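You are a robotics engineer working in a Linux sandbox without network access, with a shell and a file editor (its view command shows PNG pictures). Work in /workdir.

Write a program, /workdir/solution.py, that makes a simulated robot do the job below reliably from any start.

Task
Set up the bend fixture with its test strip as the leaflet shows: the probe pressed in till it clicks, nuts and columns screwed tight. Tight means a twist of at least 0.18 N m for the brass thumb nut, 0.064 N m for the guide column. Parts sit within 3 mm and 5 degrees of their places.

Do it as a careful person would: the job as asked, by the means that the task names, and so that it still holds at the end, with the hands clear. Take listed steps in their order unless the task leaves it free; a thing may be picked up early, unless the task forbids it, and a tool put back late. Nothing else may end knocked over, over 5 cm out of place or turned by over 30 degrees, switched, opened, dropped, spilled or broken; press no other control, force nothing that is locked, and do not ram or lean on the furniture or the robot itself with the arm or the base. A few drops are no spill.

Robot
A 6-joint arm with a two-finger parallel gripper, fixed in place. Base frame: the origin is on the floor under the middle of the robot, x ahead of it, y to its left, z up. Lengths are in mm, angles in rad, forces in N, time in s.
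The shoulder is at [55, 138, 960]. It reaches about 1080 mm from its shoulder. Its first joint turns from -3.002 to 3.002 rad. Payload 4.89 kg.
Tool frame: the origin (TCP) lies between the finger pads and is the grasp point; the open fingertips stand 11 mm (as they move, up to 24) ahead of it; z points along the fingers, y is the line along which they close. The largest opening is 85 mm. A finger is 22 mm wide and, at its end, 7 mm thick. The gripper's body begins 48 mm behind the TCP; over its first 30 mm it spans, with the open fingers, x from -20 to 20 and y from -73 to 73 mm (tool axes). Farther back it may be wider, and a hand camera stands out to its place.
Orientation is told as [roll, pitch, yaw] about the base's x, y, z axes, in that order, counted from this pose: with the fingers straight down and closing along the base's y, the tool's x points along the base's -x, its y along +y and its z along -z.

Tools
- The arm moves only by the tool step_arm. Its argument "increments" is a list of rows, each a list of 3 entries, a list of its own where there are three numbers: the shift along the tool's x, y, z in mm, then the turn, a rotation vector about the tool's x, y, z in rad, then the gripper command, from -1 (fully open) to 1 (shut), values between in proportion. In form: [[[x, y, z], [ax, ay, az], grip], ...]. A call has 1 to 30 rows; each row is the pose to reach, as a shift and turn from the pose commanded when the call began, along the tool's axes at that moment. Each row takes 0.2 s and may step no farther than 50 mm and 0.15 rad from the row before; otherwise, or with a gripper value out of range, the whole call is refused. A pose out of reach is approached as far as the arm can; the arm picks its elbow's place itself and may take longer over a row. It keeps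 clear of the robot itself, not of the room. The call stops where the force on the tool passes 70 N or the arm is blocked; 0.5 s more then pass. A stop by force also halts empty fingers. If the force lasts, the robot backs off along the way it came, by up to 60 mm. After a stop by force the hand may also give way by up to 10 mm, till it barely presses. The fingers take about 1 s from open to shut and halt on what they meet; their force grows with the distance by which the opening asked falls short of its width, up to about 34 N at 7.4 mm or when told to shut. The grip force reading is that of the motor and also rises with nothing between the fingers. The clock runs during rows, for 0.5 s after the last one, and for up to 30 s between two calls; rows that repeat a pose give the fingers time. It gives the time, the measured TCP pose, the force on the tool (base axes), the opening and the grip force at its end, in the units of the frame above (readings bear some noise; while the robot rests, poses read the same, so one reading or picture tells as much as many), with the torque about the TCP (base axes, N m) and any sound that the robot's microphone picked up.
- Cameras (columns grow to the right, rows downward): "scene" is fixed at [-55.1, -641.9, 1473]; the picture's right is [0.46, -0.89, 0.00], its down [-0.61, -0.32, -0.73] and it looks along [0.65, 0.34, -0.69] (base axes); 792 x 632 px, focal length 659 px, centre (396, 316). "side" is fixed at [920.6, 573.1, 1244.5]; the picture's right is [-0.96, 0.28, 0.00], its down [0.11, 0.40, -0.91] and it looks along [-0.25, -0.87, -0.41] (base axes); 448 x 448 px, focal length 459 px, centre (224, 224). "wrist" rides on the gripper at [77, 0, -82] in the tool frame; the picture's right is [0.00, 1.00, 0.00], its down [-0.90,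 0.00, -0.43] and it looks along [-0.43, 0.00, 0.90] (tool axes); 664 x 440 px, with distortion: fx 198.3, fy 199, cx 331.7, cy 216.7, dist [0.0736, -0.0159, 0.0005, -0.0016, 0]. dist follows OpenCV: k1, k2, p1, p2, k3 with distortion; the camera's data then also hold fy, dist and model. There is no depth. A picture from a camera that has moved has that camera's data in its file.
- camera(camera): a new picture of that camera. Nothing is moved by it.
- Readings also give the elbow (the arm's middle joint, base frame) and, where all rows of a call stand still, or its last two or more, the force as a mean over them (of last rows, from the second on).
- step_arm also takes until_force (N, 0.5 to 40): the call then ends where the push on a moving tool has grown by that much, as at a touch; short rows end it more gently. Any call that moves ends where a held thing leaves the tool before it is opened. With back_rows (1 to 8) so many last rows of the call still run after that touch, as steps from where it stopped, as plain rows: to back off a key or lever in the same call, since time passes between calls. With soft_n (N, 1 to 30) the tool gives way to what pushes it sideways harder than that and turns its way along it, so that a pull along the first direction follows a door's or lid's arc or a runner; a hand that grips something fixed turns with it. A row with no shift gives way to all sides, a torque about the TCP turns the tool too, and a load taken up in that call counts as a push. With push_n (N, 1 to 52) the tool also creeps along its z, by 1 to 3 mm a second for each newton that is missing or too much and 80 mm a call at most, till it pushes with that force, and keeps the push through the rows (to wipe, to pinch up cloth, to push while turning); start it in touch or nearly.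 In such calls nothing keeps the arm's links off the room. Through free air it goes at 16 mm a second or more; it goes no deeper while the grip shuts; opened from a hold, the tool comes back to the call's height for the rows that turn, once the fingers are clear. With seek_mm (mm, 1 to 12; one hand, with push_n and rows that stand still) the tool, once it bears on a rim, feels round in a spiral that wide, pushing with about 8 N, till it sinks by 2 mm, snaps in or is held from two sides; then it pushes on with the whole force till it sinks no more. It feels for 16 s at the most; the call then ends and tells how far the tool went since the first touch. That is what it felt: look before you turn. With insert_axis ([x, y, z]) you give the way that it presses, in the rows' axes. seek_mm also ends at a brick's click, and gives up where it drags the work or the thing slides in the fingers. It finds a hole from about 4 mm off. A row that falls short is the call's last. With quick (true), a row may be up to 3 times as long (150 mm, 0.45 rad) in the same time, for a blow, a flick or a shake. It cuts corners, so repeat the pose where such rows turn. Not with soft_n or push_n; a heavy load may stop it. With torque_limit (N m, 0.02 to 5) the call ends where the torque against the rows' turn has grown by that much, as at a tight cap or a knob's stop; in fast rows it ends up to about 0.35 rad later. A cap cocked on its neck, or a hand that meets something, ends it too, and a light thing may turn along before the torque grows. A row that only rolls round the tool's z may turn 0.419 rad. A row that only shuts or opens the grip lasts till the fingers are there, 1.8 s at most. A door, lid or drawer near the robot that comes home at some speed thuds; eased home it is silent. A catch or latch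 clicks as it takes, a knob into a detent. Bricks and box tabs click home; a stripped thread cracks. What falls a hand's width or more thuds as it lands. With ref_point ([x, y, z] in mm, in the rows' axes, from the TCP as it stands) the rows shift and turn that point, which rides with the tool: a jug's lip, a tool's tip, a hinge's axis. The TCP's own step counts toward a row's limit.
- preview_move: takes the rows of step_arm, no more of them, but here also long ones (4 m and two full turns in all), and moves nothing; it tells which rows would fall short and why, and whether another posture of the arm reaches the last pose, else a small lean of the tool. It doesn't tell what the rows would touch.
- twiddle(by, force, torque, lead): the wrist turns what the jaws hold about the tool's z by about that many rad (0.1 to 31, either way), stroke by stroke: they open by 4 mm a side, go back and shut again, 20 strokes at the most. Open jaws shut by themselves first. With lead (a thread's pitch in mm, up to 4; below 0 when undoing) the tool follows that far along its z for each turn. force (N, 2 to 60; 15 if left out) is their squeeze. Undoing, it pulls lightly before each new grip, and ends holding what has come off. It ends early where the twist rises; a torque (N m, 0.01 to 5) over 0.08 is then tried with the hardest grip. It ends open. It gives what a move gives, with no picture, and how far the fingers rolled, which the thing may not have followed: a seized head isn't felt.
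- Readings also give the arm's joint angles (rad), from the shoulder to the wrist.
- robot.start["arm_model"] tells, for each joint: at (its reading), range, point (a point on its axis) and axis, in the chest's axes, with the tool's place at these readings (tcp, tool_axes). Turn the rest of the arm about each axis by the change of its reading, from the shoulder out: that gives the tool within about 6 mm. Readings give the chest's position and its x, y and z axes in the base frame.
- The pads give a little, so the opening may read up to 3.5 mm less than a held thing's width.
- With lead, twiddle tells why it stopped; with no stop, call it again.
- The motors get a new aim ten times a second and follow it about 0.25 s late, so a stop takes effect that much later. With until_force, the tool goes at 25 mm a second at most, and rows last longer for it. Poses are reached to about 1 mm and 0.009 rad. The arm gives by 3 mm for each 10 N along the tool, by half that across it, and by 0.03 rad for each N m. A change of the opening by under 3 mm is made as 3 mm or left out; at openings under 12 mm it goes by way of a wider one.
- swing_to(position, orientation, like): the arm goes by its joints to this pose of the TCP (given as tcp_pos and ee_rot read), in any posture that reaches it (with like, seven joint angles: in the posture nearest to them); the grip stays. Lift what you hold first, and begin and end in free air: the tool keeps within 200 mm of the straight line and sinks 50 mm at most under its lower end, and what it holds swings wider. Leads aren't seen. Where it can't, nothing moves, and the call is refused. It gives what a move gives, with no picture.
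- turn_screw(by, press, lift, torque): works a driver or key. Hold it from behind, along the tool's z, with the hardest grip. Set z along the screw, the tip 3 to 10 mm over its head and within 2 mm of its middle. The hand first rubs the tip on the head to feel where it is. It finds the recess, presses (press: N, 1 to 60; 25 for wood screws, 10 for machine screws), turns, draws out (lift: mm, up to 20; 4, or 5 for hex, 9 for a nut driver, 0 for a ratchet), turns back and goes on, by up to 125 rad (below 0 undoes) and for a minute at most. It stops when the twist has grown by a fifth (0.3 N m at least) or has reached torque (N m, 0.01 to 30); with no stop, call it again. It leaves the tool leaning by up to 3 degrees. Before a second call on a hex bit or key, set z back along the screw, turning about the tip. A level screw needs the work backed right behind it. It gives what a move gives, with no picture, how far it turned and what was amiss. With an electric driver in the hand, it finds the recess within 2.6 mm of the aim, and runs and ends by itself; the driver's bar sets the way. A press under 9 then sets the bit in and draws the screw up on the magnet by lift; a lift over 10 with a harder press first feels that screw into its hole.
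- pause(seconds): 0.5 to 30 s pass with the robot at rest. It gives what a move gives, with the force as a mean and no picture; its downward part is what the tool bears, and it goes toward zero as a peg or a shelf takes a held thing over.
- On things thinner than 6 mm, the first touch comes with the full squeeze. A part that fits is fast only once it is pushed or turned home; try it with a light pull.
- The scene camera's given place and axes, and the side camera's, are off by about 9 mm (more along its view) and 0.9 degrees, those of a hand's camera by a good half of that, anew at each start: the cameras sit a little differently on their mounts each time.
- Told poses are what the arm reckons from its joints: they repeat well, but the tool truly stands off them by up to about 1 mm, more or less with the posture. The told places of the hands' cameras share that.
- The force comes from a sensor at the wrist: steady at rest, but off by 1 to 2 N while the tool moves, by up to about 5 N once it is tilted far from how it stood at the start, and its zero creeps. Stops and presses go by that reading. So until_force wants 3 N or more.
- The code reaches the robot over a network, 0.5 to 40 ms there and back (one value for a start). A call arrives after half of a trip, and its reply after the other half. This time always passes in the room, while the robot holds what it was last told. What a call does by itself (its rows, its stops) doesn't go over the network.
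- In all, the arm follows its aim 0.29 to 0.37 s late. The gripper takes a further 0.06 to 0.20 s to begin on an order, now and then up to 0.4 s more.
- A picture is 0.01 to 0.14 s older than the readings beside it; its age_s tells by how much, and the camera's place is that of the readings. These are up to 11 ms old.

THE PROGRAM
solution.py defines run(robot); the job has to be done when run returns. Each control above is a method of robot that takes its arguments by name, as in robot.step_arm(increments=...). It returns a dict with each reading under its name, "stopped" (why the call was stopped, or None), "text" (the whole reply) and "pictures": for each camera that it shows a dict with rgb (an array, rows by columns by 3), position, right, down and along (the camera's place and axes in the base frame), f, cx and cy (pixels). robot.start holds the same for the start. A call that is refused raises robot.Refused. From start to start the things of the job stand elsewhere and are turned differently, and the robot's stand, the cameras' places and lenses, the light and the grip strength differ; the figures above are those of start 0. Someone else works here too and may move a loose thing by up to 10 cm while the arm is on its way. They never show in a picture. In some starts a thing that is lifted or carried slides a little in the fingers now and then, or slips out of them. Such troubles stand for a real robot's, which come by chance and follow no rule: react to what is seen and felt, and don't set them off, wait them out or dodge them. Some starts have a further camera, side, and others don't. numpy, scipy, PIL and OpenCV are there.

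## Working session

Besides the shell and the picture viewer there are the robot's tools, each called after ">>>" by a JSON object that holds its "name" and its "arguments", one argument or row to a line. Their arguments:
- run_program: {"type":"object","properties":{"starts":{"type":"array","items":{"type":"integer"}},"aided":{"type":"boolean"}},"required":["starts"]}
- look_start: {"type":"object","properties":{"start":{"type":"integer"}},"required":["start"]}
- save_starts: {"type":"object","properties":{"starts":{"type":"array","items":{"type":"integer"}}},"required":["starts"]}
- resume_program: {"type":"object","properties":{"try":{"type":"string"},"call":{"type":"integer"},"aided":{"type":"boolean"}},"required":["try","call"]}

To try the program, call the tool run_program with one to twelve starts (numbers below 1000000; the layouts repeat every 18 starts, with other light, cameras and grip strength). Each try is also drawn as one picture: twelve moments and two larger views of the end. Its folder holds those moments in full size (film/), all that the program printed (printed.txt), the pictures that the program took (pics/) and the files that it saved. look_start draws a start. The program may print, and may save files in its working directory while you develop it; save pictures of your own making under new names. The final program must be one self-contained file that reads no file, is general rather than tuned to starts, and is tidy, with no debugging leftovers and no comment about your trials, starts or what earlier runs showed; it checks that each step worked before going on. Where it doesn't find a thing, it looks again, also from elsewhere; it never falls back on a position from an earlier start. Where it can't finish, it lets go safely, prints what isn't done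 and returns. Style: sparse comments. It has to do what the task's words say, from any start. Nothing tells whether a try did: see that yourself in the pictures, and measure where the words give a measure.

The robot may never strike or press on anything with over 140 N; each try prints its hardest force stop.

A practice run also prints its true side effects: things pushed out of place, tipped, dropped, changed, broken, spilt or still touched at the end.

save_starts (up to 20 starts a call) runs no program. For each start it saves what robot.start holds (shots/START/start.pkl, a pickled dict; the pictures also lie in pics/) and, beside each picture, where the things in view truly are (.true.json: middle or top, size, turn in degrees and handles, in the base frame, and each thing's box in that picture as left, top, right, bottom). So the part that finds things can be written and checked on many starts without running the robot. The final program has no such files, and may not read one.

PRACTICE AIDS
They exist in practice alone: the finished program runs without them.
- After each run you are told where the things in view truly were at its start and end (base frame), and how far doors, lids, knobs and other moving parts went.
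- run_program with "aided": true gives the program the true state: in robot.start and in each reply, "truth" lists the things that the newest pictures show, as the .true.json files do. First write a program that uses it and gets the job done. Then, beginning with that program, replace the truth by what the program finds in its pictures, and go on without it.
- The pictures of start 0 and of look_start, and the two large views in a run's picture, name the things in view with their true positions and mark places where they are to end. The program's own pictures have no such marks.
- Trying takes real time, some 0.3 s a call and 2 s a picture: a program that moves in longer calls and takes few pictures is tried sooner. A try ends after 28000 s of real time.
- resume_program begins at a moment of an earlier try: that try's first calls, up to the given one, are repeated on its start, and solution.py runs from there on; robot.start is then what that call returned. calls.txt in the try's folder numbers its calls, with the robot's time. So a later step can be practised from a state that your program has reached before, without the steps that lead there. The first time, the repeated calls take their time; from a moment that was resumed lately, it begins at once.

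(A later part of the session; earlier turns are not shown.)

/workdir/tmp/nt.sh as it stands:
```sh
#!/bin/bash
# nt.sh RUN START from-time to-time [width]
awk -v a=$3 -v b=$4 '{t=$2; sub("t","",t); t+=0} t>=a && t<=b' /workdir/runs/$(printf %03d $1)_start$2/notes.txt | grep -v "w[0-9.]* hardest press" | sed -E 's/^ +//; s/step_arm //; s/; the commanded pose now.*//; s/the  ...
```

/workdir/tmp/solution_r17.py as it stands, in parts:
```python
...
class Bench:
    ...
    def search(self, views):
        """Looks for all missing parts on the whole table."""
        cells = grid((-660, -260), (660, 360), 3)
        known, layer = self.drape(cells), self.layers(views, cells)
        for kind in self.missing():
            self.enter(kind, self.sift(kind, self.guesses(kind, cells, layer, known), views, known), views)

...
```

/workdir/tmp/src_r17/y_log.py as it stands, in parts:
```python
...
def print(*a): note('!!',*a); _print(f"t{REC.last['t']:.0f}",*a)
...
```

>>> {"name": "run_program", "arguments": {
  "starts": [77,79,84,85,86,87,88,89,90,91,94,95]
}}

```text
start 77: the program ran to its end; ended at 1372 s after 572 calls; force stops 0; side effects: none; picture: runs/018_start77/film.png
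truly, at the start (base frame, mm): bend fixture bed middle [732.0, -314.0, 763.0], turned -135.0 degrees; support block middle [1003.0, 80.0, 755.0], turned -62.0 degrees; thick washer middle [847.0, -92.0, 755.0], turned -135.0 degrees; support roller middle [771.0, -57.0, 752.0], turned 92.0 degrees; stop pin middle [890.0, -134.0, 778.0], turned -135.0 degrees; bronze bush middle [931.0, -93.0, 760.0], turned -135.0 degrees; support block middle [631.0, -201.0, 755.0], turned -83.0 degrees; thick washer middle [509.0, -430.0, 755.0], turned -135.0 degrees; support roller middle [622.0, -672.0, 752.0], turned -139.0 degrees; stop pin middle [552.0, -472.0, 778.0], turned -135.0 degrees; bronze bush middle [511.0, -513.0, 760.0], turned -135.0 degrees; brass test strip middle [1006.0, -136.0, 756.0], turned -135.0 degrees; loading head middle [389.0, -496.0, 761.0], turned 52.0 degrees; load pad middle [618.0, -478.0, 752.0], turned 108.0 degrees; deflection probe middle [789.0, -89.0, 753.0], turned -156.0 degrees; brass thumb nut middle [887.0, -52.0, 756.0], turned -135.0 degrees
truly, at the end (base frame, mm): bend fixture bed middle [732.0, -314.0, 763.0], turned -135.0 degrees; support block middle [782.0, -265.0, 775.0], turned 45.0 degrees; thick washer middle [801.0, -246.0, 771.0], turned -146.0 degrees; support roller middle [700.0, -347.0, 789.0], turned -135.0 degrees; stop pin middle [781.0, -265.0, 788.0], turned -150.0 degrees; bronze bush middle [767.0, -349.0, 829.0], turned -151.0 degrees; support block middle [682.0, -365.0, 775.0], turned -135.0 degrees; support roller middle [764.0, -283.0, 789.0], turned 45.0 degrees; stop pin middle [682.0, -364.0, 788.0], turned -120.0 degrees; bronze bush middle [697.0, -279.0, 829.0], turned -106.0 degrees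; brass test strip middle [732.0, -314.0, 797.0], turned -135.0 degrees; loading head middle [732.0, -314.0, 815.0], turned 45.0 degrees; load pad middle [731.0, -314.0, 832.0], turned 122.0 degrees; deflection probe middle [732.0, -314.0, 772.0], turned 143.0 degrees; brass thumb nut middle [800.0, -246.0, 783.0], turned -149.0 degrees; guide column middle [766.0, -349.0, 802.0], turned -147.0 degrees
t1372 The bend fixture is set up.

start 79: the program ran to its end; ended at 1478 s after 661 calls; force stops 0; side effects: none; picture: runs/018_start79/film.png
truly, at the start (base frame, mm): bend fixture bed middle [626.0, -208.0, 763.0], turned -135.0 degrees; support block middle [729.0, 114.0, 761.0], turned -58.0 degrees; thick washer middle [741.0, 14.0, 755.0], turned -135.0 degrees; support roller middle [962.0, -57.0, 755.0], turned 23.0 degrees; stop pin middle [783.0, -28.0, 778.0], turned -135.0 degrees; bronze bush middle [824.0, 13.0, 760.0], turned -135.0 degrees; support block middle [442.0, -211.0, 755.0], turned 142.0 degrees; thick washer middle [403.0, -324.0, 755.0], turned -135.0 degrees; support roller middle [470.0, -138.0, 749.0], turned 116.0 degrees; stop pin middle [446.0, -366.0, 778.0], turned -135.0 degrees; bronze bush middle [405.0, -407.0, 760.0], turned -135.0 degrees; brass test strip middle [900.0, -30.0, 756.0], turned -135.0 degrees; loading head middle [286.0, -496.0, 755.0], turned -167.0 degrees; load pad middle [494.0, -377.0, 758.0], turned 59.0 degrees; deflection probe middle [868.0, 138.0, 750.0], turned 10.0 degrees; brass thumb nut middle [781.0, 54.0, 756.0], turned -135.0 degrees
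truly, at the end (base frame, mm): bend fixture bed middle [626.0, -208.0, 763.0], turned -135.0 degrees; support block middle [676.0, -158.0, 775.0], turned 45.0 degrees; support roller middle [657.0, -176.0, 789.0], turned 44.0 degrees; stop pin middle [675.0, -159.0, 788.0], turned -150.0 degrees; bronze bush middle [661.0, -243.0, 829.0], turned -151.0 degrees; support block middle [576.0, -258.0, 775.0], turned -135.0 degrees; thick washer middle [557.0, -277.0, 771.0], turned 179.0 degrees; support roller middle [593.0, -240.0, 789.0], turned -135.0 degrees; stop pin middle [576.0, -258.0, 788.0], turned -120.0 degrees; bronze bush middle [591.0, -174.0, 829.0], turned -105.0 degrees; brass test strip middle [626.0, -207.0, 797.0], turned -135.0 degrees; loading head middle [626.0, -208.0, 815.0], turned -135.0 degrees; load pad middle [626.0, -208.0, 832.0], turned 89.0 degrees; deflection probe middle [626.0, -208.0, 772.0], turned 150.0 degrees; brass thumb nut middle [694.0, -140.0, 783.0], turned -171.0 degrees; guide column middle [591.0, -174.0, 802.0], turned -160.0 degrees
t1292 Trying again: the head is no longer where it was.
t1478 The bend fixture is set up.

start 84: the program ran to its end; ended at 1326 s after 598 calls; force stops 0; side effects: none; picture: runs/018_start84/film.png
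truly, at the start (base frame, mm): bend fixture bed middle [590.0, -244.0, 763.0], turned -135.0 degrees; support block middle [712.0, -139.0, 755.0], turned -48.0 degrees; thick washer middle [717.0, 17.0, 755.0], turned -147.0 degrees; support roller middle [906.0, 134.0, 749.0], turned 60.0 degrees; stop pin middle [750.0, -33.0, 778.0], turned -147.0 degrees; bronze bush middle [798.0, -1.0, 760.0], turned -147.0 degrees; support block middle [429.0, -325.0, 755.0], turned -52.0 degrees; thick washer middle [368.0, -359.0, 755.0], turned -135.0 degrees; support roller middle [449.0, -480.0, 755.0], turned 121.0 degrees; stop pin middle [410.0, -402.0, 778.0], turned -135.0 degrees; bronze bush middle [369.0, -443.0, 760.0], turned -135.0 degrees; brass test strip middle [864.0, -59.0, 756.0], turned -147.0 degrees; loading head middle [235.0, -543.0, 755.0], turned -43.0 degrees; load pad middle [363.0, -264.0, 752.0], turned 161.0 degrees; deflection probe middle [662.0, -308.0, 750.0], turned 19.0 degrees; brass thumb nut middle [764.0, 48.0, 756.0], turned -147.0 degrees
truly, at the end (base frame, mm): bend fixture bed middle [590.0, -244.0, 763.0], turned -135.0 degrees; support block middle [641.0, -194.0, 775.0], turned 45.0 degrees; thick washer middle [660.0, -175.0, 771.0], turned 111.0 degrees; support roller middle [623.0, -212.0, 789.0], turned -133.0 degrees; stop pin middle [640.0, -194.0, 788.0], turned -164.0 degrees; bronze bush middle [556.0, -209.0, 829.0], turned -165.0 degrees; support block middle [540.0, -294.0, 775.0], turned -135.0 degrees; support roller middle [558.0, -276.0, 789.0], turned -134.0 degrees; stop pin middle [540.0, -294.0, 788.0], turned -120.0 degrees; bronze bush middle [625.0, -279.0, 829.0], turned -105.0 degrees;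 brass test strip middle [590.0, -244.0, 797.0], turned -136.0 degrees; loading head middle [590.0, -244.0, 815.0], turned 45.0 degrees; load pad middle [590.0, -244.0, 832.0], turned 176.0 degrees; deflection probe middle [590.0, -244.0, 772.0], turned 135.0 degrees; brass thumb nut middle [659.0, -175.0, 783.0], turned 172.0 degrees; guide column middle [556.0, -209.0, 802.0], turned -159.0 degrees
t1326 The bend fixture is set up.

start 85: the program ran to its end; ended at 1676 s after 774 calls; force stops 0; side effects: none; picture: runs/018_start85/film.png
truly, at the start (base frame, mm): bend fixture bed middle [767.0, -279.0, 763.0], turned -135.0 degrees; support block middle [945.0, -197.0, 759.0], turned -97.0 degrees; thick washer middle [869.0, -37.0, 755.0], turned -137.0 degrees; support roller middle [1114.0, -104.0, 755.0], turned -80.0 degrees; stop pin middle [909.0, -81.0, 778.0], turned -137.0 degrees; bronze bush middle [952.0, -42.0, 760.0], turned -137.0 degrees; support block middle [489.0, -619.0, 758.0], turned -173.0 degrees; thick washer middle [545.0, -394.0, 755.0], turned -135.0 degrees; support roller middle [395.0, -595.0, 749.0], turned 53.0 degrees; stop pin middle [587.0, -437.0, 778.0], turned -135.0 degrees; bronze bush middle [546.0, -478.0, 760.0], turned -135.0 degrees; brass test strip middle [1026.0, -88.0, 756.0], turned -137.0 degrees; loading head middle [658.0, -498.0, 761.0], turned -62.0 degrees; load pad middle [686.0, -636.0, 752.0], turned -140.0 degrees; deflection probe middle [1076.0, 59.0, 750.0], turned 22.0 degrees; brass thumb nut middle [910.0, 1.0, 756.0], turned -137.0 degrees
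truly, at the end (base frame, mm): bend fixture bed middle [767.0, -279.0, 763.0], turned -135.0 degrees; support block middle [717.0, -329.0, 775.0], turned -134.0 degrees; thick washer middle [698.0, -347.0, 771.0], turned 173.0 degrees; support roller middle [734.0, -311.0, 789.0], turned 47.0 degrees; stop pin middle [817.0, -229.0, 788.0], turned -150.0 degrees; bronze bush middle [732.0, -244.0, 829.0], turned -151.0 degrees; support block middle [817.0, -229.0, 775.0], turned 46.0 degrees; thick washer middle [836.0, -210.0, 771.0], turned -99.0 degrees; support roller middle [799.0, -247.0, 789.0], turned -135.0 degrees; stop pin middle [717.0, -329.0, 788.0], turned -107.0 degrees; bronze bush middle [802.0, -314.0, 829.0], turned -106.0 degrees; brass test strip middle [767.0, -277.0, 797.0], turned -134.0 degrees; loading head middle [767.0, -279.0, 815.0], turned -135.0 degrees; load pad middle [766.0, -278.0, 832.0], turned -113.0 degrees; deflection probe middle [767.0, -279.0, 772.0], turned -120.0 degrees; brass thumb nut middle [836.0, -210.0, 783.0], turned 171.0 degrees
t277 Trying again: the washer is no longer where it was.
t1676 The bend fixture is set up.

start 86: the program ran to its end; ended at 1373 s after 592 calls; force stops 0; side effects: none; picture: runs/018_start86/film.png
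truly, at the start (base frame, mm): bend fixture bed middle [661.0, -244.0, 763.0], turned -135.0 degrees; support block middle [725.0, 83.0, 759.0], turned 40.0 degrees; thick washer middle [776.0, -21.0, 755.0], turned -135.0 degrees; support roller middle [877.0, 159.0, 749.0], turned 167.0 degrees; stop pin middle [819.0, -63.0, 778.0], turned -135.0 degrees; bronze bush middle [860.0, -22.0, 760.0], turned -135.0 degrees; support block middle [599.0, -436.0, 758.0], turned 47.0 degrees; thick washer middle [439.0, -359.0, 755.0], turned -135.0 degrees; support roller middle [388.0, -240.0, 749.0], turned -57.0 degrees; stop pin middle [481.0, -401.0, 778.0], turned -135.0 degrees; bronze bush middle [440.0, -442.0, 760.0], turned -135.0 degrees; brass test strip middle [936.0, -65.0, 756.0], turned -135.0 degrees; loading head middle [803.0, -283.0, 755.0], turned 144.0 degrees; load pad middle [536.0, -553.0, 758.0], turned 26.0 degrees; deflection probe middle [707.0, -41.0, 750.0], turned 158.0 degrees; brass thumb nut middle [816.0, 19.0, 756.0], turned -135.0 degrees
truly, at the end (base frame, mm): bend fixture bed middle [661.0, -244.0, 763.0], turned -135.0 degrees; support block middle [712.0, -194.0, 775.0], turned 45.0 degrees; thick washer middle [730.0, -175.0, 771.0], turned -172.0 degrees; support roller middle [693.0, -212.0, 789.0], turned -135.0 degrees; stop pin middle [712.0, -194.0, 788.0], turned -150.0 degrees; bronze bush middle [627.0, -209.0, 829.0], turned -151.0 degrees; support block middle [611.0, -294.0, 775.0], turned -135.0 degrees; thick washer middle [592.0, -313.0, 771.0], turned -118.0 degrees; support roller middle [629.0, -276.0, 789.0], turned 45.0 degrees; stop pin middle [611.0, -294.0, 788.0], turned -120.0 degrees; bronze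 bush middle [696.0, -278.0, 829.0], turned -106.0 degrees; brass test strip middle [661.0, -243.0, 797.0], turned -135.0 degrees; loading head middle [662.0, -244.0, 815.0], turned 45.0 degrees; load pad middle [662.0, -243.0, 832.0], turned 13.0 degrees; deflection probe middle [661.0, -244.0, 772.0], turned 149.0 degrees; brass thumb nut middle [730.0, -175.0, 783.0], turned -162.0 degrees
t1373 The bend fixture is set up.

start 87: the program ran to its end; ended at 2165 s after 1041 calls; force stops 0; side effects: none; picture: runs/018_start87/film.png
truly, at the start (base frame, mm): bend fixture bed middle [661.0, -315.0, 763.0], turned -135.0 degrees; support block middle [666.0, -105.0, 755.0], turned 105.0 degrees; thick washer middle [795.0, -83.0, 755.0], turned -135.0 degrees; support roller middle [867.0, -284.0, 749.0], turned 107.0 degrees; stop pin middle [837.0, -125.0, 778.0], turned -135.0 degrees; bronze bush middle [878.0, -84.0, 760.0], turned -135.0 degrees; support block middle [258.0, -450.0, 759.0], turned -137.0 degrees; thick washer middle [438.0, -430.0, 755.0], turned -135.0 degrees; support roller middle [479.0, -361.0, 749.0], turned 21.0 degrees; stop pin middle [481.0, -472.0, 778.0], turned -135.0 degrees; bronze bush middle [440.0, -513.0, 760.0], turned -135.0 degrees; brass test strip middle [954.0, -127.0, 756.0], turned -135.0 degrees; loading head middle [558.0, -520.0, 761.0], turned -21.0 degrees; load pad middle [305.0, -590.0, 752.0], turned -135.0 degrees; deflection probe middle [755.0, -13.0, 756.0], turned -26.0 degrees; brass thumb nut middle [835.0, -43.0, 756.0], turned -135.0 degrees
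truly, at the end (base frame, mm): bend fixture bed middle [661.0, -315.0, 763.0], turned -135.0 degrees; support block middle [611.0, -365.0, 775.0], turned -134.0 degrees; thick washer middle [730.0, -246.0, 771.0], turned -90.0 degrees; support roller middle [694.0, -284.0, 789.0], turned -135.0 degrees; stop pin middle [711.0, -265.0, 788.0], turned -151.0 degrees; bronze bush middle [626.0, -280.0, 829.0], turned -166.0 degrees; support block middle [711.0, -265.0, 775.0], turned 45.0 degrees; thick washer middle [592.0, -384.0, 771.0], turned -153.0 degrees; support roller middle [630.0, -347.0, 789.0], turned 45.0 degrees; stop pin middle [611.0, -365.0, 788.0], turned -119.0 degrees; bronze bush middle [696.0, -349.0, 829.0], turned -120.0 degrees; brass test strip middle [662.0, -315.0, 797.0], turned 45.0 degrees; loading head middle [661.0, -315.0, 815.0], turned 45.0 degrees; load pad middle [661.0, -315.0, 832.0], turned 21.0 degrees; deflection probe middle [661.0, -315.0, 772.0], turned 16.0 degrees; brass thumb nut middle [730.0, -246.0, 783.0], turned -146.0 degrees
t540 Trying again: a part slipped from the fingers.
t1104 Trying again: a part slipped from the fingers.
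t1268 Trying again: there was nothing to screw on.
t1328 Trying again: the fingers did not close on the column as they should.
t1682 Trying again: there was nothing to screw on.
t1887 The strip has been moved from its place.
t2165 The bend fixture is set up.

start 88: the program ran to its end; ended at 1330 s after 588 calls; force stops 0; side effects: none; picture: runs/018_start88/film.png
truly, at the start (base frame, mm): bend fixture bed middle [626.0, -279.0, 763.0], turned -135.0 degrees; support block middle [604.0, -84.0, 755.0], turned 163.0 degrees; thick washer middle [748.0, -49.0, 755.0], turned -138.0 degrees; support roller middle [718.0, 104.0, 749.0], turned 118.0 degrees; stop pin middle [787.0, -94.0, 778.0], turned -138.0 degrees; bronze bush middle [831.0, -56.0, 760.0], turned -138.0 degrees; support block middle [416.0, -273.0, 755.0], turned 162.0 degrees; thick washer middle [403.0, -395.0, 755.0], turned -135.0 degrees; support roller middle [501.0, -565.0, 755.0], turned -38.0 degrees; stop pin middle [445.0, -437.0, 778.0], turned -135.0 degrees; bronze bush middle [404.0, -478.0, 760.0], turned -135.0 degrees; brass test strip middle [904.0, -103.0, 756.0], turned -138.0 degrees; loading head middle [506.0, -400.0, 755.0], turned 54.0 degrees; load pad middle [307.0, -371.0, 758.0], turned -154.0 degrees; deflection probe middle [932.0, 75.0, 750.0], turned 52.0 degrees; brass thumb nut middle [789.0, -12.0, 756.0], turned -138.0 degrees
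truly, at the end (base frame, mm): bend fixture bed middle [626.0, -279.0, 763.0], turned -135.0 degrees; support block middle [676.0, -230.0, 775.0], turned 45.0 degrees; thick washer middle [695.0, -210.0, 771.0], turned -69.0 degrees; support roller middle [659.0, -248.0, 789.0], turned -135.0 degrees; stop pin middle [676.0, -230.0, 788.0], turned -150.0 degrees; bronze bush middle [591.0, -245.0, 829.0], turned -166.0 degrees; support block middle [575.0, -330.0, 775.0], turned -135.0 degrees; support roller middle [594.0, -312.0, 789.0], turned 45.0 degrees; stop pin middle [576.0, -329.0, 788.0], turned -121.0 degrees; bronze bush middle [661.0, -314.0, 829.0], turned -105.0 degrees; brass test strip middle [625.0, -279.0, 797.0], turned -135.0 degrees; loading head middle [626.0, -279.0, 815.0], turned 45.0 degrees; load pad middle [626.0, -279.0, 832.0], turned -123.0 degrees; deflection probe middle [626.0, -279.0, 772.0], turned 135.0 degrees; brass thumb nut middle [694.0, -211.0, 783.0], turned -165.0 degrees; guide column middle [591.0, -245.0, 802.0], turned -175.0 degrees
t1330 The bend fixture is set up.

start 89: the program ran to its end; ended at 1347 s after 576 calls; force stops 0; side effects: none; picture: runs/018_start89/film.png
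truly, at the start (base frame, mm): bend fixture bed middle [555.0, -279.0, 763.0], turned -135.0 degrees; support block middle [872.0, 73.0, 755.0], turned -36.0 degrees; thick washer middle [670.0, -56.0, 755.0], turned -135.0 degrees; support roller middle [606.0, -35.0, 752.0], turned 90.0 degrees; stop pin middle [713.0, -99.0, 778.0], turned -135.0 degrees; bronze bush middle [754.0, -58.0, 760.0], turned -135.0 degrees; support block middle [213.0, -385.0, 761.0], turned 87.0 degrees; thick washer middle [332.0, -394.0, 755.0], turned -135.0 degrees; support roller middle [268.0, -331.0, 753.0], turned -106.0 degrees; stop pin middle [375.0, -437.0, 778.0], turned -135.0 degrees; bronze bush middle [334.0, -478.0, 760.0], turned -135.0 degrees; brass test strip middle [829.0, -101.0, 756.0], turned -135.0 degrees; loading head middle [496.0, -479.0, 755.0], turned 27.0 degrees; load pad middle [361.0, -370.0, 752.0], turned -56.0 degrees; deflection probe middle [542.0, -52.0, 750.0], turned -162.0 degrees; brass thumb nut middle [710.0, -17.0, 756.0], turned -135.0 degrees
truly, at the end (base frame, mm): bend fixture bed middle [555.0, -279.0, 763.0], turned -135.0 degrees; support block middle [606.0, -229.0, 775.0], turned 45.0 degrees; thick washer middle [624.0, -210.0, 771.0], turned -100.0 degrees; support roller middle [587.0, -247.0, 789.0], turned -135.0 degrees; stop pin middle [605.0, -230.0, 788.0], turned -150.0 degrees; bronze bush middle [589.0, -314.0, 829.0], turned -166.0 degrees; support block middle [506.0, -328.0, 775.0], turned -136.0 degrees; thick washer middle [486.0, -348.0, 771.0], turned 161.0 degrees; support roller middle [523.0, -311.0, 789.0], turned -136.0 degrees; stop pin middle [506.0, -328.0, 788.0], turned -106.0 degrees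; bronze bush middle [521.0, -244.0, 829.0], turned -104.0 degrees; brass test strip middle [555.0, -279.0, 797.0], turned -135.0 degrees; loading head middle [555.0, -279.0, 815.0], turned 45.0 degrees; load pad middle [556.0, -279.0, 832.0], turned -42.0 degrees; deflection probe middle [555.0, -279.0, 772.0], turned 135.0 degrees; brass thumb nut middle [624.0, -210.0, 783.0], turned -160.0 degrees
t1347 The bend fixture is set up.

start 90: the program ran to its end; ended at 1420 s after 630 calls; force stops 0; side effects: none; picture: runs/018_start90/film.png
truly, at the start (base frame, mm): bend fixture bed middle [661.0, -314.0, 763.0], turned -135.0 degrees; support block middle [985.0, -219.0, 759.0], turned -110.0 degrees; thick washer middle [775.0, -75.0, 755.0], turned -141.0 degrees; support roller middle [850.0, -273.0, 749.0], turned -129.0 degrees; stop pin middle [813.0, -121.0, 778.0], turned -141.0 degrees; bronze bush middle [857.0, -84.0, 760.0], turned -141.0 degrees; support block middle [287.0, -445.0, 761.0], turned 60.0 degrees; thick washer middle [439.0, -430.0, 755.0], turned -135.0 degrees; support roller middle [309.0, -544.0, 752.0], turned 143.0 degrees; stop pin middle [481.0, -472.0, 778.0], turned -135.0 degrees; bronze bush middle [440.0, -513.0, 760.0], turned -135.0 degrees; brass test strip middle [929.0, -134.0, 756.0], turned -141.0 degrees; loading head middle [442.0, -674.0, 758.0], turned 49.0 degrees; load pad middle [608.0, -541.0, 752.0], turned 158.0 degrees; deflection probe middle [1000.0, -60.0, 750.0], turned 35.0 degrees; brass thumb nut middle [818.0, -39.0, 756.0], turned -141.0 degrees
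truly, at the end (base frame, mm): bend fixture bed middle [661.0, -314.0, 763.0], turned -135.0 degrees; support block middle [711.0, -264.0, 775.0], turned 45.0 degrees; thick washer middle [730.0, -246.0, 771.0], turned -171.0 degrees; support roller middle [628.0, -347.0, 789.0], turned -135.0 degrees; stop pin middle [711.0, -264.0, 788.0], turned -151.0 degrees; bronze bush middle [627.0, -280.0, 829.0], turned -165.0 degrees; support block middle [611.0, -365.0, 775.0], turned -135.0 degrees; thick washer middle [593.0, -384.0, 771.0], turned -109.0 degrees; support roller middle [694.0, -283.0, 789.0], turned 44.0 degrees; stop pin middle [612.0, -364.0, 788.0], turned -119.0 degrees; bronze bush middle [696.0, -349.0, 829.0], turned -120.0 degrees; brass test strip middle [661.0, -314.0, 797.0], turned -135.0 degrees; loading head middle [662.0, -314.0, 815.0], turned 45.0 degrees; load pad middle [662.0, -314.0, 832.0], turned -142.0 degrees; deflection probe middle [661.0, -314.0, 772.0], turned -75.0 degrees; brass thumb nut middle [730.0, -246.0, 783.0], turned -168.0 degrees
t1420 The bend fixture is set up.

start 91: the program ran to its end; ended at 1371 s after 597 calls; force stops 0; side effects: none; picture: runs/018_start91/film.png
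truly, at the start (base frame, mm): bend fixture bed middle [661.0, -314.0, 763.0], turned -135.0 degrees; support block middle [734.0, -2.0, 761.0], turned 85.0 degrees; thick washer middle [776.0, -89.0, 755.0], turned -129.0 degrees; support roller middle [634.0, -130.0, 749.0], turned 89.0 degrees; stop pin middle [822.0, -127.0, 778.0], turned -129.0 degrees; bronze bush middle [859.0, -82.0, 760.0], turned -129.0 degrees; support block middle [545.0, -243.0, 755.0], turned -32.0 degrees; thick washer middle [438.0, -427.0, 755.0], turned -134.0 degrees; support roller middle [498.0, -339.0, 749.0], turned 141.0 degrees; stop pin middle [481.0, -469.0, 778.0], turned -134.0 degrees; bronze bush middle [440.0, -511.0, 760.0], turned -134.0 degrees; brass test strip middle [939.0, -117.0, 756.0], turned -129.0 degrees; loading head middle [312.0, -628.0, 755.0], turned -143.0 degrees; load pad middle [417.0, -690.0, 752.0], turned 144.0 degrees; deflection probe middle [907.0, -256.0, 750.0], turned -120.0 degrees; brass thumb nut middle [811.0, -45.0, 756.0], turned -129.0 degrees
truly, at the end (base frame, mm): bend fixture bed middle [661.0, -314.0, 763.0], turned -135.0 degrees; support block middle [711.0, -265.0, 775.0], turned 44.0 degrees; thick washer middle [730.0, -246.0, 771.0], turned -166.0 degrees; support roller middle [693.0, -283.0, 789.0], turned -137.0 degrees; stop pin middle [710.0, -265.0, 788.0], turned -135.0 degrees; bronze bush middle [627.0, -280.0, 829.0], turned -165.0 degrees; support block middle [611.0, -365.0, 775.0], turned -135.0 degrees; thick washer middle [592.0, -383.0, 771.0], turned -106.0 degrees; support roller middle [630.0, -347.0, 789.0], turned -135.0 degrees; stop pin middle [612.0, -365.0, 788.0], turned -119.0 degrees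; bronze bush middle [696.0, -349.0, 829.0], turned -120.0 degrees; brass test strip middle [662.0, -315.0, 797.0], turned -135.0 degrees; loading head middle [661.0, -315.0, 815.0], turned -135.0 degrees; load pad middle [661.0, -315.0, 832.0], turned 173.0 degrees; deflection probe middle [661.0, -314.0, 772.0], turned -128.0 degrees; brass thumb nut middle [730.0, -246.0, 783.0], turned -154.0 degrees
t1371 The bend fixture is set up.

start 94: the program ran to its end; ended at 1379 s after 598 calls; force stops 0; side effects: none; picture: runs/018_start94/film.png
truly, at the start (base frame, mm): bend fixture bed middle [767.0, -279.0, 763.0], turned -135.0 degrees; support block middle [948.0, -216.0, 755.0], turned 126.0 degrees; thick washer middle [896.0, -41.0, 755.0], turned -137.0 degrees; support roller middle [873.0, -131.0, 749.0], turned -174.0 degrees; stop pin middle [937.0, -86.0, 778.0], turned -137.0 degrees; bronze bush middle [980.0, -46.0, 760.0], turned -137.0 degrees; support block middle [707.0, -163.0, 755.0], turned 23.0 degrees; thick washer middle [545.0, -394.0, 755.0], turned -135.0 degrees; support roller middle [624.0, -213.0, 749.0], turned 171.0 degrees; stop pin middle [587.0, -437.0, 778.0], turned -135.0 degrees; bronze bush middle [546.0, -478.0, 760.0], turned -135.0 degrees; brass test strip middle [1054.0, -93.0, 756.0], turned -137.0 degrees; loading head middle [428.0, -598.0, 755.0], turned -92.0 degrees; load pad middle [608.0, -386.0, 752.0], turned -101.0 degrees; deflection probe middle [735.0, -79.0, 750.0], turned -129.0 degrees; brass thumb nut middle [938.0, -3.0, 756.0], turned -137.0 degrees
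truly, at the end (base frame, mm): bend fixture bed middle [767.0, -279.0, 763.0], turned -135.0 degrees; support block middle [817.0, -230.0, 775.0], turned 44.0 degrees; thick washer middle [836.0, -210.0, 771.0], turned -138.0 degrees; support roller middle [798.0, -248.0, 789.0], turned -135.0 degrees; stop pin middle [817.0, -230.0, 788.0], turned -152.0 degrees; bronze bush middle [733.0, -244.0, 829.0], turned -151.0 degrees; support block middle [718.0, -329.0, 775.0], turned -134.0 degrees; thick washer middle [699.0, -348.0, 771.0], turned -115.0 degrees; support roller middle [735.0, -311.0, 789.0], turned -134.0 degrees; stop pin middle [718.0, -329.0, 788.0], turned -134.0 degrees; bronze bush middle [802.0, -314.0, 829.0], turned -106.0 degrees; brass test strip middle [767.0, -279.0, 797.0], turned -135.0 degrees; loading head middle [768.0, -279.0, 815.0], turned -135.0 degrees; load pad middle [768.0, -279.0, 832.0], turned -74.0 degrees; deflection probe middle [767.0, -279.0, 772.0], turned -102.0 degrees; brass thumb nut middle [836.0, -210.0, 783.0], turned -165.0 degrees
t1379 The bend fixture is set up.

start 95: the program ran to its end; ended at 1455 s after 637 calls; force stops 0; side effects: none; picture: runs/018_start95/film.png
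truly, at the start (base frame, mm): bend fixture bed middle [732.0, -314.0, 763.0], turned -135.0 degrees; support block middle [1003.0, 80.0, 755.0], turned -62.0 degrees; thick washer middle [847.0, -92.0, 755.0], turned -135.0 degrees; support roller middle [771.0, -57.0, 752.0], turned 92.0 degrees; stop pin middle [890.0, -134.0, 778.0], turned -135.0 degrees; bronze bush middle [931.0, -93.0, 760.0], turned -135.0 degrees; support block middle [631.0, -201.0, 755.0], turned -83.0 degrees; thick washer middle [509.0, -430.0, 755.0], turned -135.0 degrees; support roller middle [622.0, -672.0, 752.0], turned -139.0 degrees; stop pin middle [552.0, -472.0, 778.0], turned -135.0 degrees; bronze bush middle [511.0, -513.0, 760.0], turned -135.0 degrees; brass test strip middle [1006.0, -136.0, 756.0], turned -135.0 degrees; loading head middle [389.0, -496.0, 761.0], turned 52.0 degrees; load pad middle [618.0, -478.0, 752.0], turned 108.0 degrees; deflection probe middle [789.0, -89.0, 753.0], turned -156.0 degrees; brass thumb nut middle [887.0, -52.0, 756.0], turned -135.0 degrees
truly, at the end (base frame, mm): bend fixture bed middle [732.0, -314.0, 763.0], turned -135.0 degrees; support block middle [782.0, -264.0, 775.0], turned 45.0 degrees; thick washer middle [801.0, -245.0, 771.0], turned -91.0 degrees; support roller middle [700.0, -347.0, 789.0], turned -135.0 degrees; stop pin middle [782.0, -264.0, 788.0], turned -150.0 degrees; bronze bush middle [698.0, -280.0, 829.0], turned -152.0 degrees; support block middle [681.0, -364.0, 775.0], turned -135.0 degrees; thick washer middle [663.0, -383.0, 771.0], turned -115.0 degrees; support roller middle [765.0, -282.0, 789.0], turned 45.0 degrees; stop pin middle [682.0, -364.0, 788.0], turned -119.0 degrees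; bronze bush middle [767.0, -349.0, 829.0], turned -105.0 degrees; brass test strip middle [732.0, -314.0, 797.0], turned -135.0 degrees; loading head middle [732.0, -315.0, 815.0], turned 45.0 degrees; load pad middle [733.0, -315.0, 832.0], turned 122.0 degrees; deflection probe middle [732.0, -314.0, 773.0], turned -160.0 degrees; brass thumb nut middle [801.0, -246.0, 783.0], turned -160.0 degrees
t184 Trying again: the probe did not go in.
t1455 The bend fixture is set up.
```

```bash
cd /workdir; tmp/nt.sh 18 87 1085 1900 135 | grep -v "drift\|^[0-9]* t[0-9]* width" | head -90
```

```text
477 t1086 == STEP column -1
481 t1091 inspect column 0.68 1 0.3mm 0.3deg
481 t1091 move 0.1 True 0 0 30
483 t1095 hover 0.68 0.62 0.3mm 0.2deg
#490 t1104.3 {} p[769.2,-172.2,924.3] F[0.0,0.8,-0.6] w6.3 row 11: the held thing left the tool
490 t1104 !! Trying again: a part slipped from the fingers.
490 t1104 == STEP column -1
495 t1110 inspect column 0.08 0.01 0.6mm 179.6deg
513 t1147 inspect column 0.56 0.13 0.0mm 0.1deg
513 t1147 move 7.0 False 15 15 30
515 t1151 hover 0.56 0.5 0.0mm 0.1deg
524 t1166 hold 0.54 0.0 [0. 0. 0.] -0.0
#527 t1169.8 {until_force: 5.0} p[291.1,-667.2,768.9] F[-0.3,0.5,0.5] w15.9 row 6: force
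527 t1170 set down 0.3
533 t1176 inspect column 0.61 0.06 0.7mm 0.1deg
539 t1180 inspect more column 0.6 0.14 0.7mm 0.1deg
539 t1180 move 4.1 True 38 52 30
541 t1184 hover 0.6 0.5 0.0mm 0.1deg
549 t1196 hold 0.46 0.0 [ 0. -0. 0.] -0.0
#552 t1199.8 {until_force: 5.0} p[638.6,-293.2,866.9] F[-0.3,0.3,1.4] w15.6 row 4: force
552 t1200 touch 8.8
#553 t1200.9 {until_force: 5.0} p[638.6,-293.5,866.9] F[0.3,0.6,1.5] w15.6 row 3: force
553 t1201 touch 8.8
#554 t1218.2 {push_n: 8,seek_mm: 3} p[637.2,-294.8,864.6] F[0.42,0.31,6.89] w15.9 went: [-1.8,-1.4,-2.2]
554 t1218 seek 6.5
#555 t1235.0 {push_n: 8,seek_mm: 3} p[635.2,-293.8,862.2] F[0.97,1.04,7.05] w15.9 went: [-2.2,1.3,-2.4]
555 t1235 seek 4.1
#556 t1251.9 {push_n: 20,seek_mm: 3} p[632.8,-291.9,860.0] F[0.43,0.53,7.0] w15.9 went: [-2.0,1.6,-2.4]
556 t1252 seek 1.9
#565 t1267.7 twiddle {by: 25,force: 15,torque: 0.12,lead: 1.25} p[625.5,-280.5,863.8] F[0.39,1.27,0.37] w0.0 fingers rolled: 0.0 | stro
565 t1268 !! Trying again: there was nothing to screw on.
565 t1268 == STEP column -1
570 t1273 inspect column 0.15 0.02 4.1mm 0.4deg
588 t1310 inspect column 0.42 0.04 4.6mm 0.4deg
594 t1316 inspect more column 0.33 0.04 4.8mm 0.3deg
594 t1316 move 2.4 True 27 38 30
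596 t1321 hover 0.33 0.29 0.1mm 0.2deg
602 t1328 !! Trying again: the fingers did not close on the column as they should.
602 t1328 == STEP column -1
607 t1333 inspect column 0.2 0.01 4.1mm 0.3deg
625 t1370 inspect column 0.31 0.02 1.2mm 0.8deg
631 t1375 inspect more column 0.27 0.01 1.1mm 177.1deg
675 t1444 survey 15 missing [column]
693 t1492 inspect column 0.24 0.1 1.0mm 3.3deg
711 t1529 inspect column 0.41 0.12 1.3mm 0.6deg
711 t1529 move 6.6 False 12 8 30
713 t1533 hover 0.41 0.2 0.1mm 0.2deg
721 t1548 hold 0.16 0.0 [0. 0. 0.] 0.0
#724 t1551.6 {until_force: 5.0} p[287.6,-661.8,765.1] F[0.2,1.0,1.0] w15.6 row 8: force
724 t1552 set down -4.0
730 t1558 inspect column 0.49 0.17 4.3mm 0.5deg
748 t1588 inspect column 0.49 0.16 0.2mm 0.0deg
748 t1588 move 6.7 False 7 0 30
750 t1591 hover 0.49 0.61 0.2mm 0.1deg
758 t1600 hold 0.62 0.0 [ 0. 0. -0.] 0.0
#761 t1603.6 {until_force: 5.0} p[260.2,-728.3,767.5] F[0.2,1.9,0.7] w15.9 row 6: force
761 t1604 set down 0.1
767 t1610 inspect column 0.52 0.15 0.9mm 0.1deg
767 t1610 move 4.2 True 38 53 30
769 t1614 hover 0.52 0.43 0.1mm 0.3deg
777 t1628 hold 0.58 0.0 [-0. -0. -0.] -0.0
#780 t1631.2 {until_force: 5.0} p[612.2,-265.5,865.1] F[-0.9,1.9,-1.5] w15.6 row 6: force
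780 t1631 touch 6.8
#781 t1632.5 {until_force: 5.0} p[612.0,-265.4,865.0] F[-0.7,1.9,-1.0] w15.6 row 4: force
781 t1632 touch 6.7
#782 t1649.7 {push_n: 8,seek_mm: 3} p[611.2,-264.1,862.2] F[-1.79,1.87,4.59] w15.9 went: [-0.9,1.6,-2.8]
782 t1650 seek 3.9
#783 t1666.6 {push_n: 8,seek_mm: 3} p[611.5,-266.3,859.4] F[-2.01,1.81,4.66] w15.6 went: [0.3,-2.2,-2.9]
783 t1667 seek 1.1
#792 t1682.1 twiddle {by: 25,force: 15,torque: 0.12,lead: 1.25} p[625.7,-279.3,863.7] F[0.06,0.96,0.37] w0.0 fingers rolled: 0.0 | stro
792 t1682 !! Trying again: there was nothing to screw on.
792 t1682 == STEP column -1
797 t1687 inspect column 0.06 0.02 5.2mm 179.1deg
815 t1724 inspect column 0.54 0.1 0.4mm 0.1deg
821 t1728 inspect more column 0.54 0.09 0.4mm 0.2deg
821 t1728 move 6.3 True 50 52 26
823 t1734 hover 0.54 0.47 0.2mm 0.2deg
831 t1746 hold 0.66 0.0 [-0. 0. 0.] 0.0
#834 t1750.5 {until_force: 5.0} p[643.2,-275.0,817.9] F[0.1,0.5,1.7] w15.9 row 9: force
834 t1750 touch -0.1
#843 t1827.7 twiddle {by: 25,force: 15,torque: 0.12,lead: 1.25} p[625.4,-280.0,862.2] F[0.28,0.86,0.33] w25.2 fingers rolled: 19.373 | 
#846 t1865.1 twiddle {by: 25,force: 15,torque: 0.12,lead: 1.25} p[625.9,-279.8,860.6] F[0.29,0.55,0.11] w25.2 fingers rolled: 5.393 | s
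851 t1872 verify column 0.69 [-0.09 -0.03 -0.28] 0.1
855 t1877 verify pin 0.71 [ 0.12 -0.22 -0.12] 0.0
859 t1882 verify pin 0.68 [ 0.5 -0.45 -0.14] 0.3
863 t1887 verify strip 0.77 [ 0.55 2.94 -0.17] 1.3
863 t1887 !! The strip has been moved from its place.
867 t1891 == STEP strip 0
871 t1895 inspect strip 0.29 0.29 0.4mm 0.2deg
```

```bash
cd /workdir; tmp/nt.sh 18 95 100 260 175 | grep -v "drift" | head -50
```

```text
51 t102 inspect probe 0.58 0.22 0.1mm 3.1deg
51 t102 move 4.1 True 23 53 34
53 t108 hover 0.63 0.76 0.1mm 0.0deg
58 t114 width 19.9 off [ 0.32 -0.09 0.62]
61 t119 hold 0.59 0.0 [-0. 0. -0.] -0.0
#64 t123.1 {until_force: 5.0} p[717.6,-310.1,796.2] F[1.2,-0.3,-0.2] w19.9 row 6: force
#65 t131.8 {push_n: 28,seek_mm: 3} p[719.0,-310.6,782.9] F[0.41,0.22,12.97] w19.9 went: [1.4,-0.8,-13.2] | row 3: sank-or-held
65 t132 press -0.0
#66 t133.6 {until_force: 33} p[718.7,-310.4,782.7] F[-1.3,2.2,21.3] w19.9 
66 t134 plain press -0.2
69 t137 hold 0.38 0.08 [2.25 0.03 1.74] -0.0
#72 t141.5 {until_force: 5.0} p[717.7,-310.0,791.1] F[1.1,-0.1,0.1] w19.9 row 11: force
#73 t153.8 {push_n: 38,seek_mm: 3} p[721.0,-311.0,781.8] F[2.2,-0.38,10.28] w19.9 went: [3.5,-1.2,-9.2] | row 3: sank-or-held
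73 t154 press -4.1
#74 t155.2 {until_force: 40} p[720.8,-310.9,781.7] F[-0.8,2.3,15.6] w19.9 
74 t155 plain press -4.2
77 t158 hold 0.33 0.14 [-1.68 -0.01 -1.31] -0.0
#80 t163.0 {until_force: 5.0} p[717.7,-309.5,789.3] F[1.6,-0.7,-0.1] w19.9 row 11: force
#81 t180.2 {push_n: 48,seek_mm: 3} p[715.8,-309.1,789.1] F[2.55,-0.97,7.29] w19.9 went: [-2.2,0.4,-0.1]
81 t180 press 5.6
#82 t182.7 {until_force: 40} p[719.7,-310.4,783.1] F[7.4,-1.9,27.9] w19.6 
82 t183 plain press -0.4
83 t184 !! Trying again: the probe did not go in.
83 t184 == STEP probe 0
86 t188 hold 0.3 0.0 [-0. 0. -0.] 0.0
89 t193 set down -10.0
95 t200 inspect probe 0.05 0.02 10.0mm 0.2deg
113 t223 inspect probe 0.75 0.21 0.2mm 0.4deg
113 t223 move 4.4 True 38 53 34
115 t229 hover 0.75 0.82 0.2mm 0.1deg
120 t234 width 19.6 off [ 0.8 -0.08 -0.11]
123 t240 hold 0.61 0.0 [-0. -0. 0.] 0.0
#126 t243.6 {until_force: 5.0} p[715.5,-309.8,797.6] F[1.1,-0.4,-1.0] w19.6 row 7: force
#127 t250.6 {push_n: 28,seek_mm: 3} p[715.0,-310.3,784.5] F[-0.12,0.52,12.97] w19.6 went: [-0.3,-0.3,-12.9] | heard: snap | row 3: sank-or-held
127 t251 press 0.8
133 t258 verify probe 0.7 [-0.99 1.77 0.42] 1.6
```

```bash
cd /workdir; python3 - <<'E'
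import glob,re,collections
out=collections.defaultdict(list); tot=collections.Counter()
for f in sorted(glob.glob('runs/01[458]_start*/notes.txt')):
    s=f.split('start')[1].split('/')[0]; step=None; cur=None; tl=''
    for l in open(f):
        m=re.search(r'== STEP (\w+)',l)
        if m: step=m[1]
        m=re.search(r'move \S+ True (\d+) (\d+)',l)
        if m: tl=m[2]
        if re.search(r't\d+ hold ',l): cur=[f'{s}/{tl}:']; out[step].append(cur)
        m=re.search(r't\d+ (touch|seek|press) (\S+)',l)
        if m and not(m[1]=='touch' and len(cur)>1): cur.append(m[2])
        m=re.search(r'seek_mm.*first touch: \[(.*?)\](.*)',l)
        if m: v=eval(m[1]); cur.append(('S' if 'sank' in m[2] else 'T' if 'stopped' not in m[2] else '?'+m[2][-40:])+('!' if 'heard' in m[2] else '')+(f'({v[2]:.0f})' if step=='probe' else ''))
for k,v in out.items():
    w=[' '.join(c) for c in v if len(c)>2]; print(k,len(v),len(w),'; '.join(w))
E
cd tmp; python3 show.py 18 column 75 87:549,777,831,535; cat show.py
```

```text
probe 66 42 18/53: 8.2 ?N (the readings are from after the stop)!(-8) 30; 19/52: 8.7 S!(-10) 30; 20/52: 5.9 S!(-7) 30; 21/52: 8.2 S!(-9) 30; 22/53: 7.6 S!(-10) 30; 23/52: 8.5 S!(-12) 30; 24/45: 8.3 S!(-10) 30; 28/52: 8.9 S!(-11) 30; 30/52: 8.1 S!(-10) 30; 31/53: 7.3 S!(-8) 30; 33/52: 7.0 S!(-8) 30; 34/52: 8.7 S!(-11) 30; 36/52: S!(-13) 28; 37/53: S!(-12) 28; 39/52: S!(-10) 28; 40/53: S!(-13) 28; 41/52: T(-4) 28 T(-2) 40 T(-1) 50; 41/52: S!(-9) 28; 43/52: S!(-12) 28; 44/52: S!(-15) 28; 45/52: S!(-18) 28; 47/52: S!(-13) 28; 49/53: T(-5) 28 T(-1) 40 T(-1) 50; 49/53: S!(-10) 28; 51/53: S!(-11) 28; 53/52: S!(-9) 28; 77/53: S!(-18) -3.8; 79/52: S!(-14) -2.3; 84/52: S!(-12) 1.8; 85/52: S!(-12) 1.1; 86/52: S!(-11) 3.5; 87/52: S!(-11) -0.9; 88/53: S!(-13) 0.4; 89/53: S!(-15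) -2.4; 90/53: S!(-13) -0.8; 91/53: S!(-13) 0.1; 94/52: T(-3) 8.3; 94/52: S!(-10) -0.6; 95/53: S(-13) -0.0; 95/53: S(-9) -4.1; 95/53: T(-0) 5.6; 95/53: S!(-13) 0.8
block 86 32 21/0: 24.3 S 0.1; 21/0: 24.0 S 0.4; 22/7: 23.1 T -0.4; 23/0: 23.0 S -1.4; 23/15: 24.2 T -0.5; 24/0: 23.0 T -1.2; 28/8: 8.1 S 0.1; 30/0: 24.6 S -0.0; 31/0: 24.7 S 0.8; 33/0: 23.5 S -0.4; 36/0: 25.5 S 0.4; 40/0: 11.6 S 11.6 S 11.7 S 10.7; 40/0: 13.0 S 11.9 T 11.6 T 11.4; 40/0: 11.8 T 10.6 S 10.5 S 10.1; 41/23: 24.3 S -0.1; 43/0: 23.3 S -0.2; 44/0: 23.6 S -0.5; 45/8: 23.4 S -0.3; 49/0: 24.4 T 24.1 T 24.0 T 24.3; 49/0: 28.0 T 27.2 T 27.7 T 27.6; 49/0: 28.4 T 28.3 T 28.2 T 28.6; 49/0: 16.0 T 15.8 T 15.6 T 13.1; 49/0: 18.0 T 13.4 T 12.9 T 12.5; 49/0: 13.8 T 12.6 T 11.6 S 3.9; 77/22: 24.9 S -0.1; 79/0: 24.0 S -0.3; 85/0: 25.7 S 0.3; 85/0: 24.0 S -0.4; 87/0: 18.7 S -0.8; 89/0: 23.5 T -1.1; 91/0: 24.5 S 0.1; 94/8: 23.4 S -0.2
washer 62 5 22/0: 3.1 S 3.0 S 2.9 T 2.4; 28/0: 7.1 S 6.9 S 6.8 S 6.0; 36/0: 11.6 S -1.6; 85/0: 9.7 S 5.4 S -2.9; 85/0: 9.9 S -0.9
nut 54 12 20/0: 3.8 S 0.8; 31/0: 3.8 S -0.1; 37/0: 2.9 S -2.3; 40/0: 4.2 S 0.6; 41/0: 4.7 S -1.8; 43/0: 4.8 S -1.1; 51/0: 4.5 S 0.1; 53/0: 3.9 S -1.0; 79/45: 6.0 S 0.6; 84/0: 7.7 S 1.4; 89/15: 4.2 S 0.4; 95/0: 2.7 S 2.5 S 2.4
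roller 60 2 31/0: 2.9 S -0.3; 79/0: 4.0 T 1.0
pin 54 6 20/0: 6.5 S -0.2; 31/0: 6.8 S -1.2; 31/0: 7.6 S -0.1; 34/0: 7.7 S -0.4; 37/0: 7.0 T -2.0; 85/0: 6.5 T 2.6 T -0.8
strip 34 5 40/30: 11.4 T 5.3 T 3.1 T -5.5; 40/0: 12.8 T 12.6 T 12.1 T 10.7; 40/0: 11.1 T 7.8 T 7.9 T 8.2; 40/0: 10.7 T 9.3 T 9.5 T 10.2; 40/0: 20.1 S 2.4
column 62 3 40/53: 3.8 T -0.4; 87/52: 8.8 T 6.5 T 4.1 T 1.9; 87/53: 6.8 T 3.9 T 1.1
head 26 0 
bush 52 3 34/0: 14.7 S -1.2; 85/0: 37.5 S -1.7; 95/0: 37.9 S -0.6
pad 28 1 51/45: 7.8 S 0.3
from dev import *
# show.py RUN kind radius s:n s:n ...
run=int(sys.argv[1]); name=sys.argv[2]; r=float(sys.argv[3]); ims=[]
for a in sys.argv[4:]:
    s,ns=a.split(':'); l=logs(run,int(s))
    for n in ns.split(','):
        i=[j for j,c in enumerate(l) if c['n']<=int(n)][-1]; c=l[i]; c['rgb']=cv2.imdecode(c['png'],1); v=vw(c); S=KINDS[name].shape
        T=c.get('part',c.get('target'))
        if T is None:
            P=[p[1] for p in l[i+1]['bench']['parts'] if p[0]==name and not p[3]] or [l[i+1]['part']]
            T=min(P,key=lambda T:np.linalg.norm(T[:2,3]-v.tool[:2,3]))
        im=over(v,[(S,T)],apply(T,S.centre),r,300); cv2.putText(im,f"{s}:{c['n']} {c['tag']}",(3,12),0,.4,(255,255,0)); ims.append(im)
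mont(ims,min(4,len(ims)))
```

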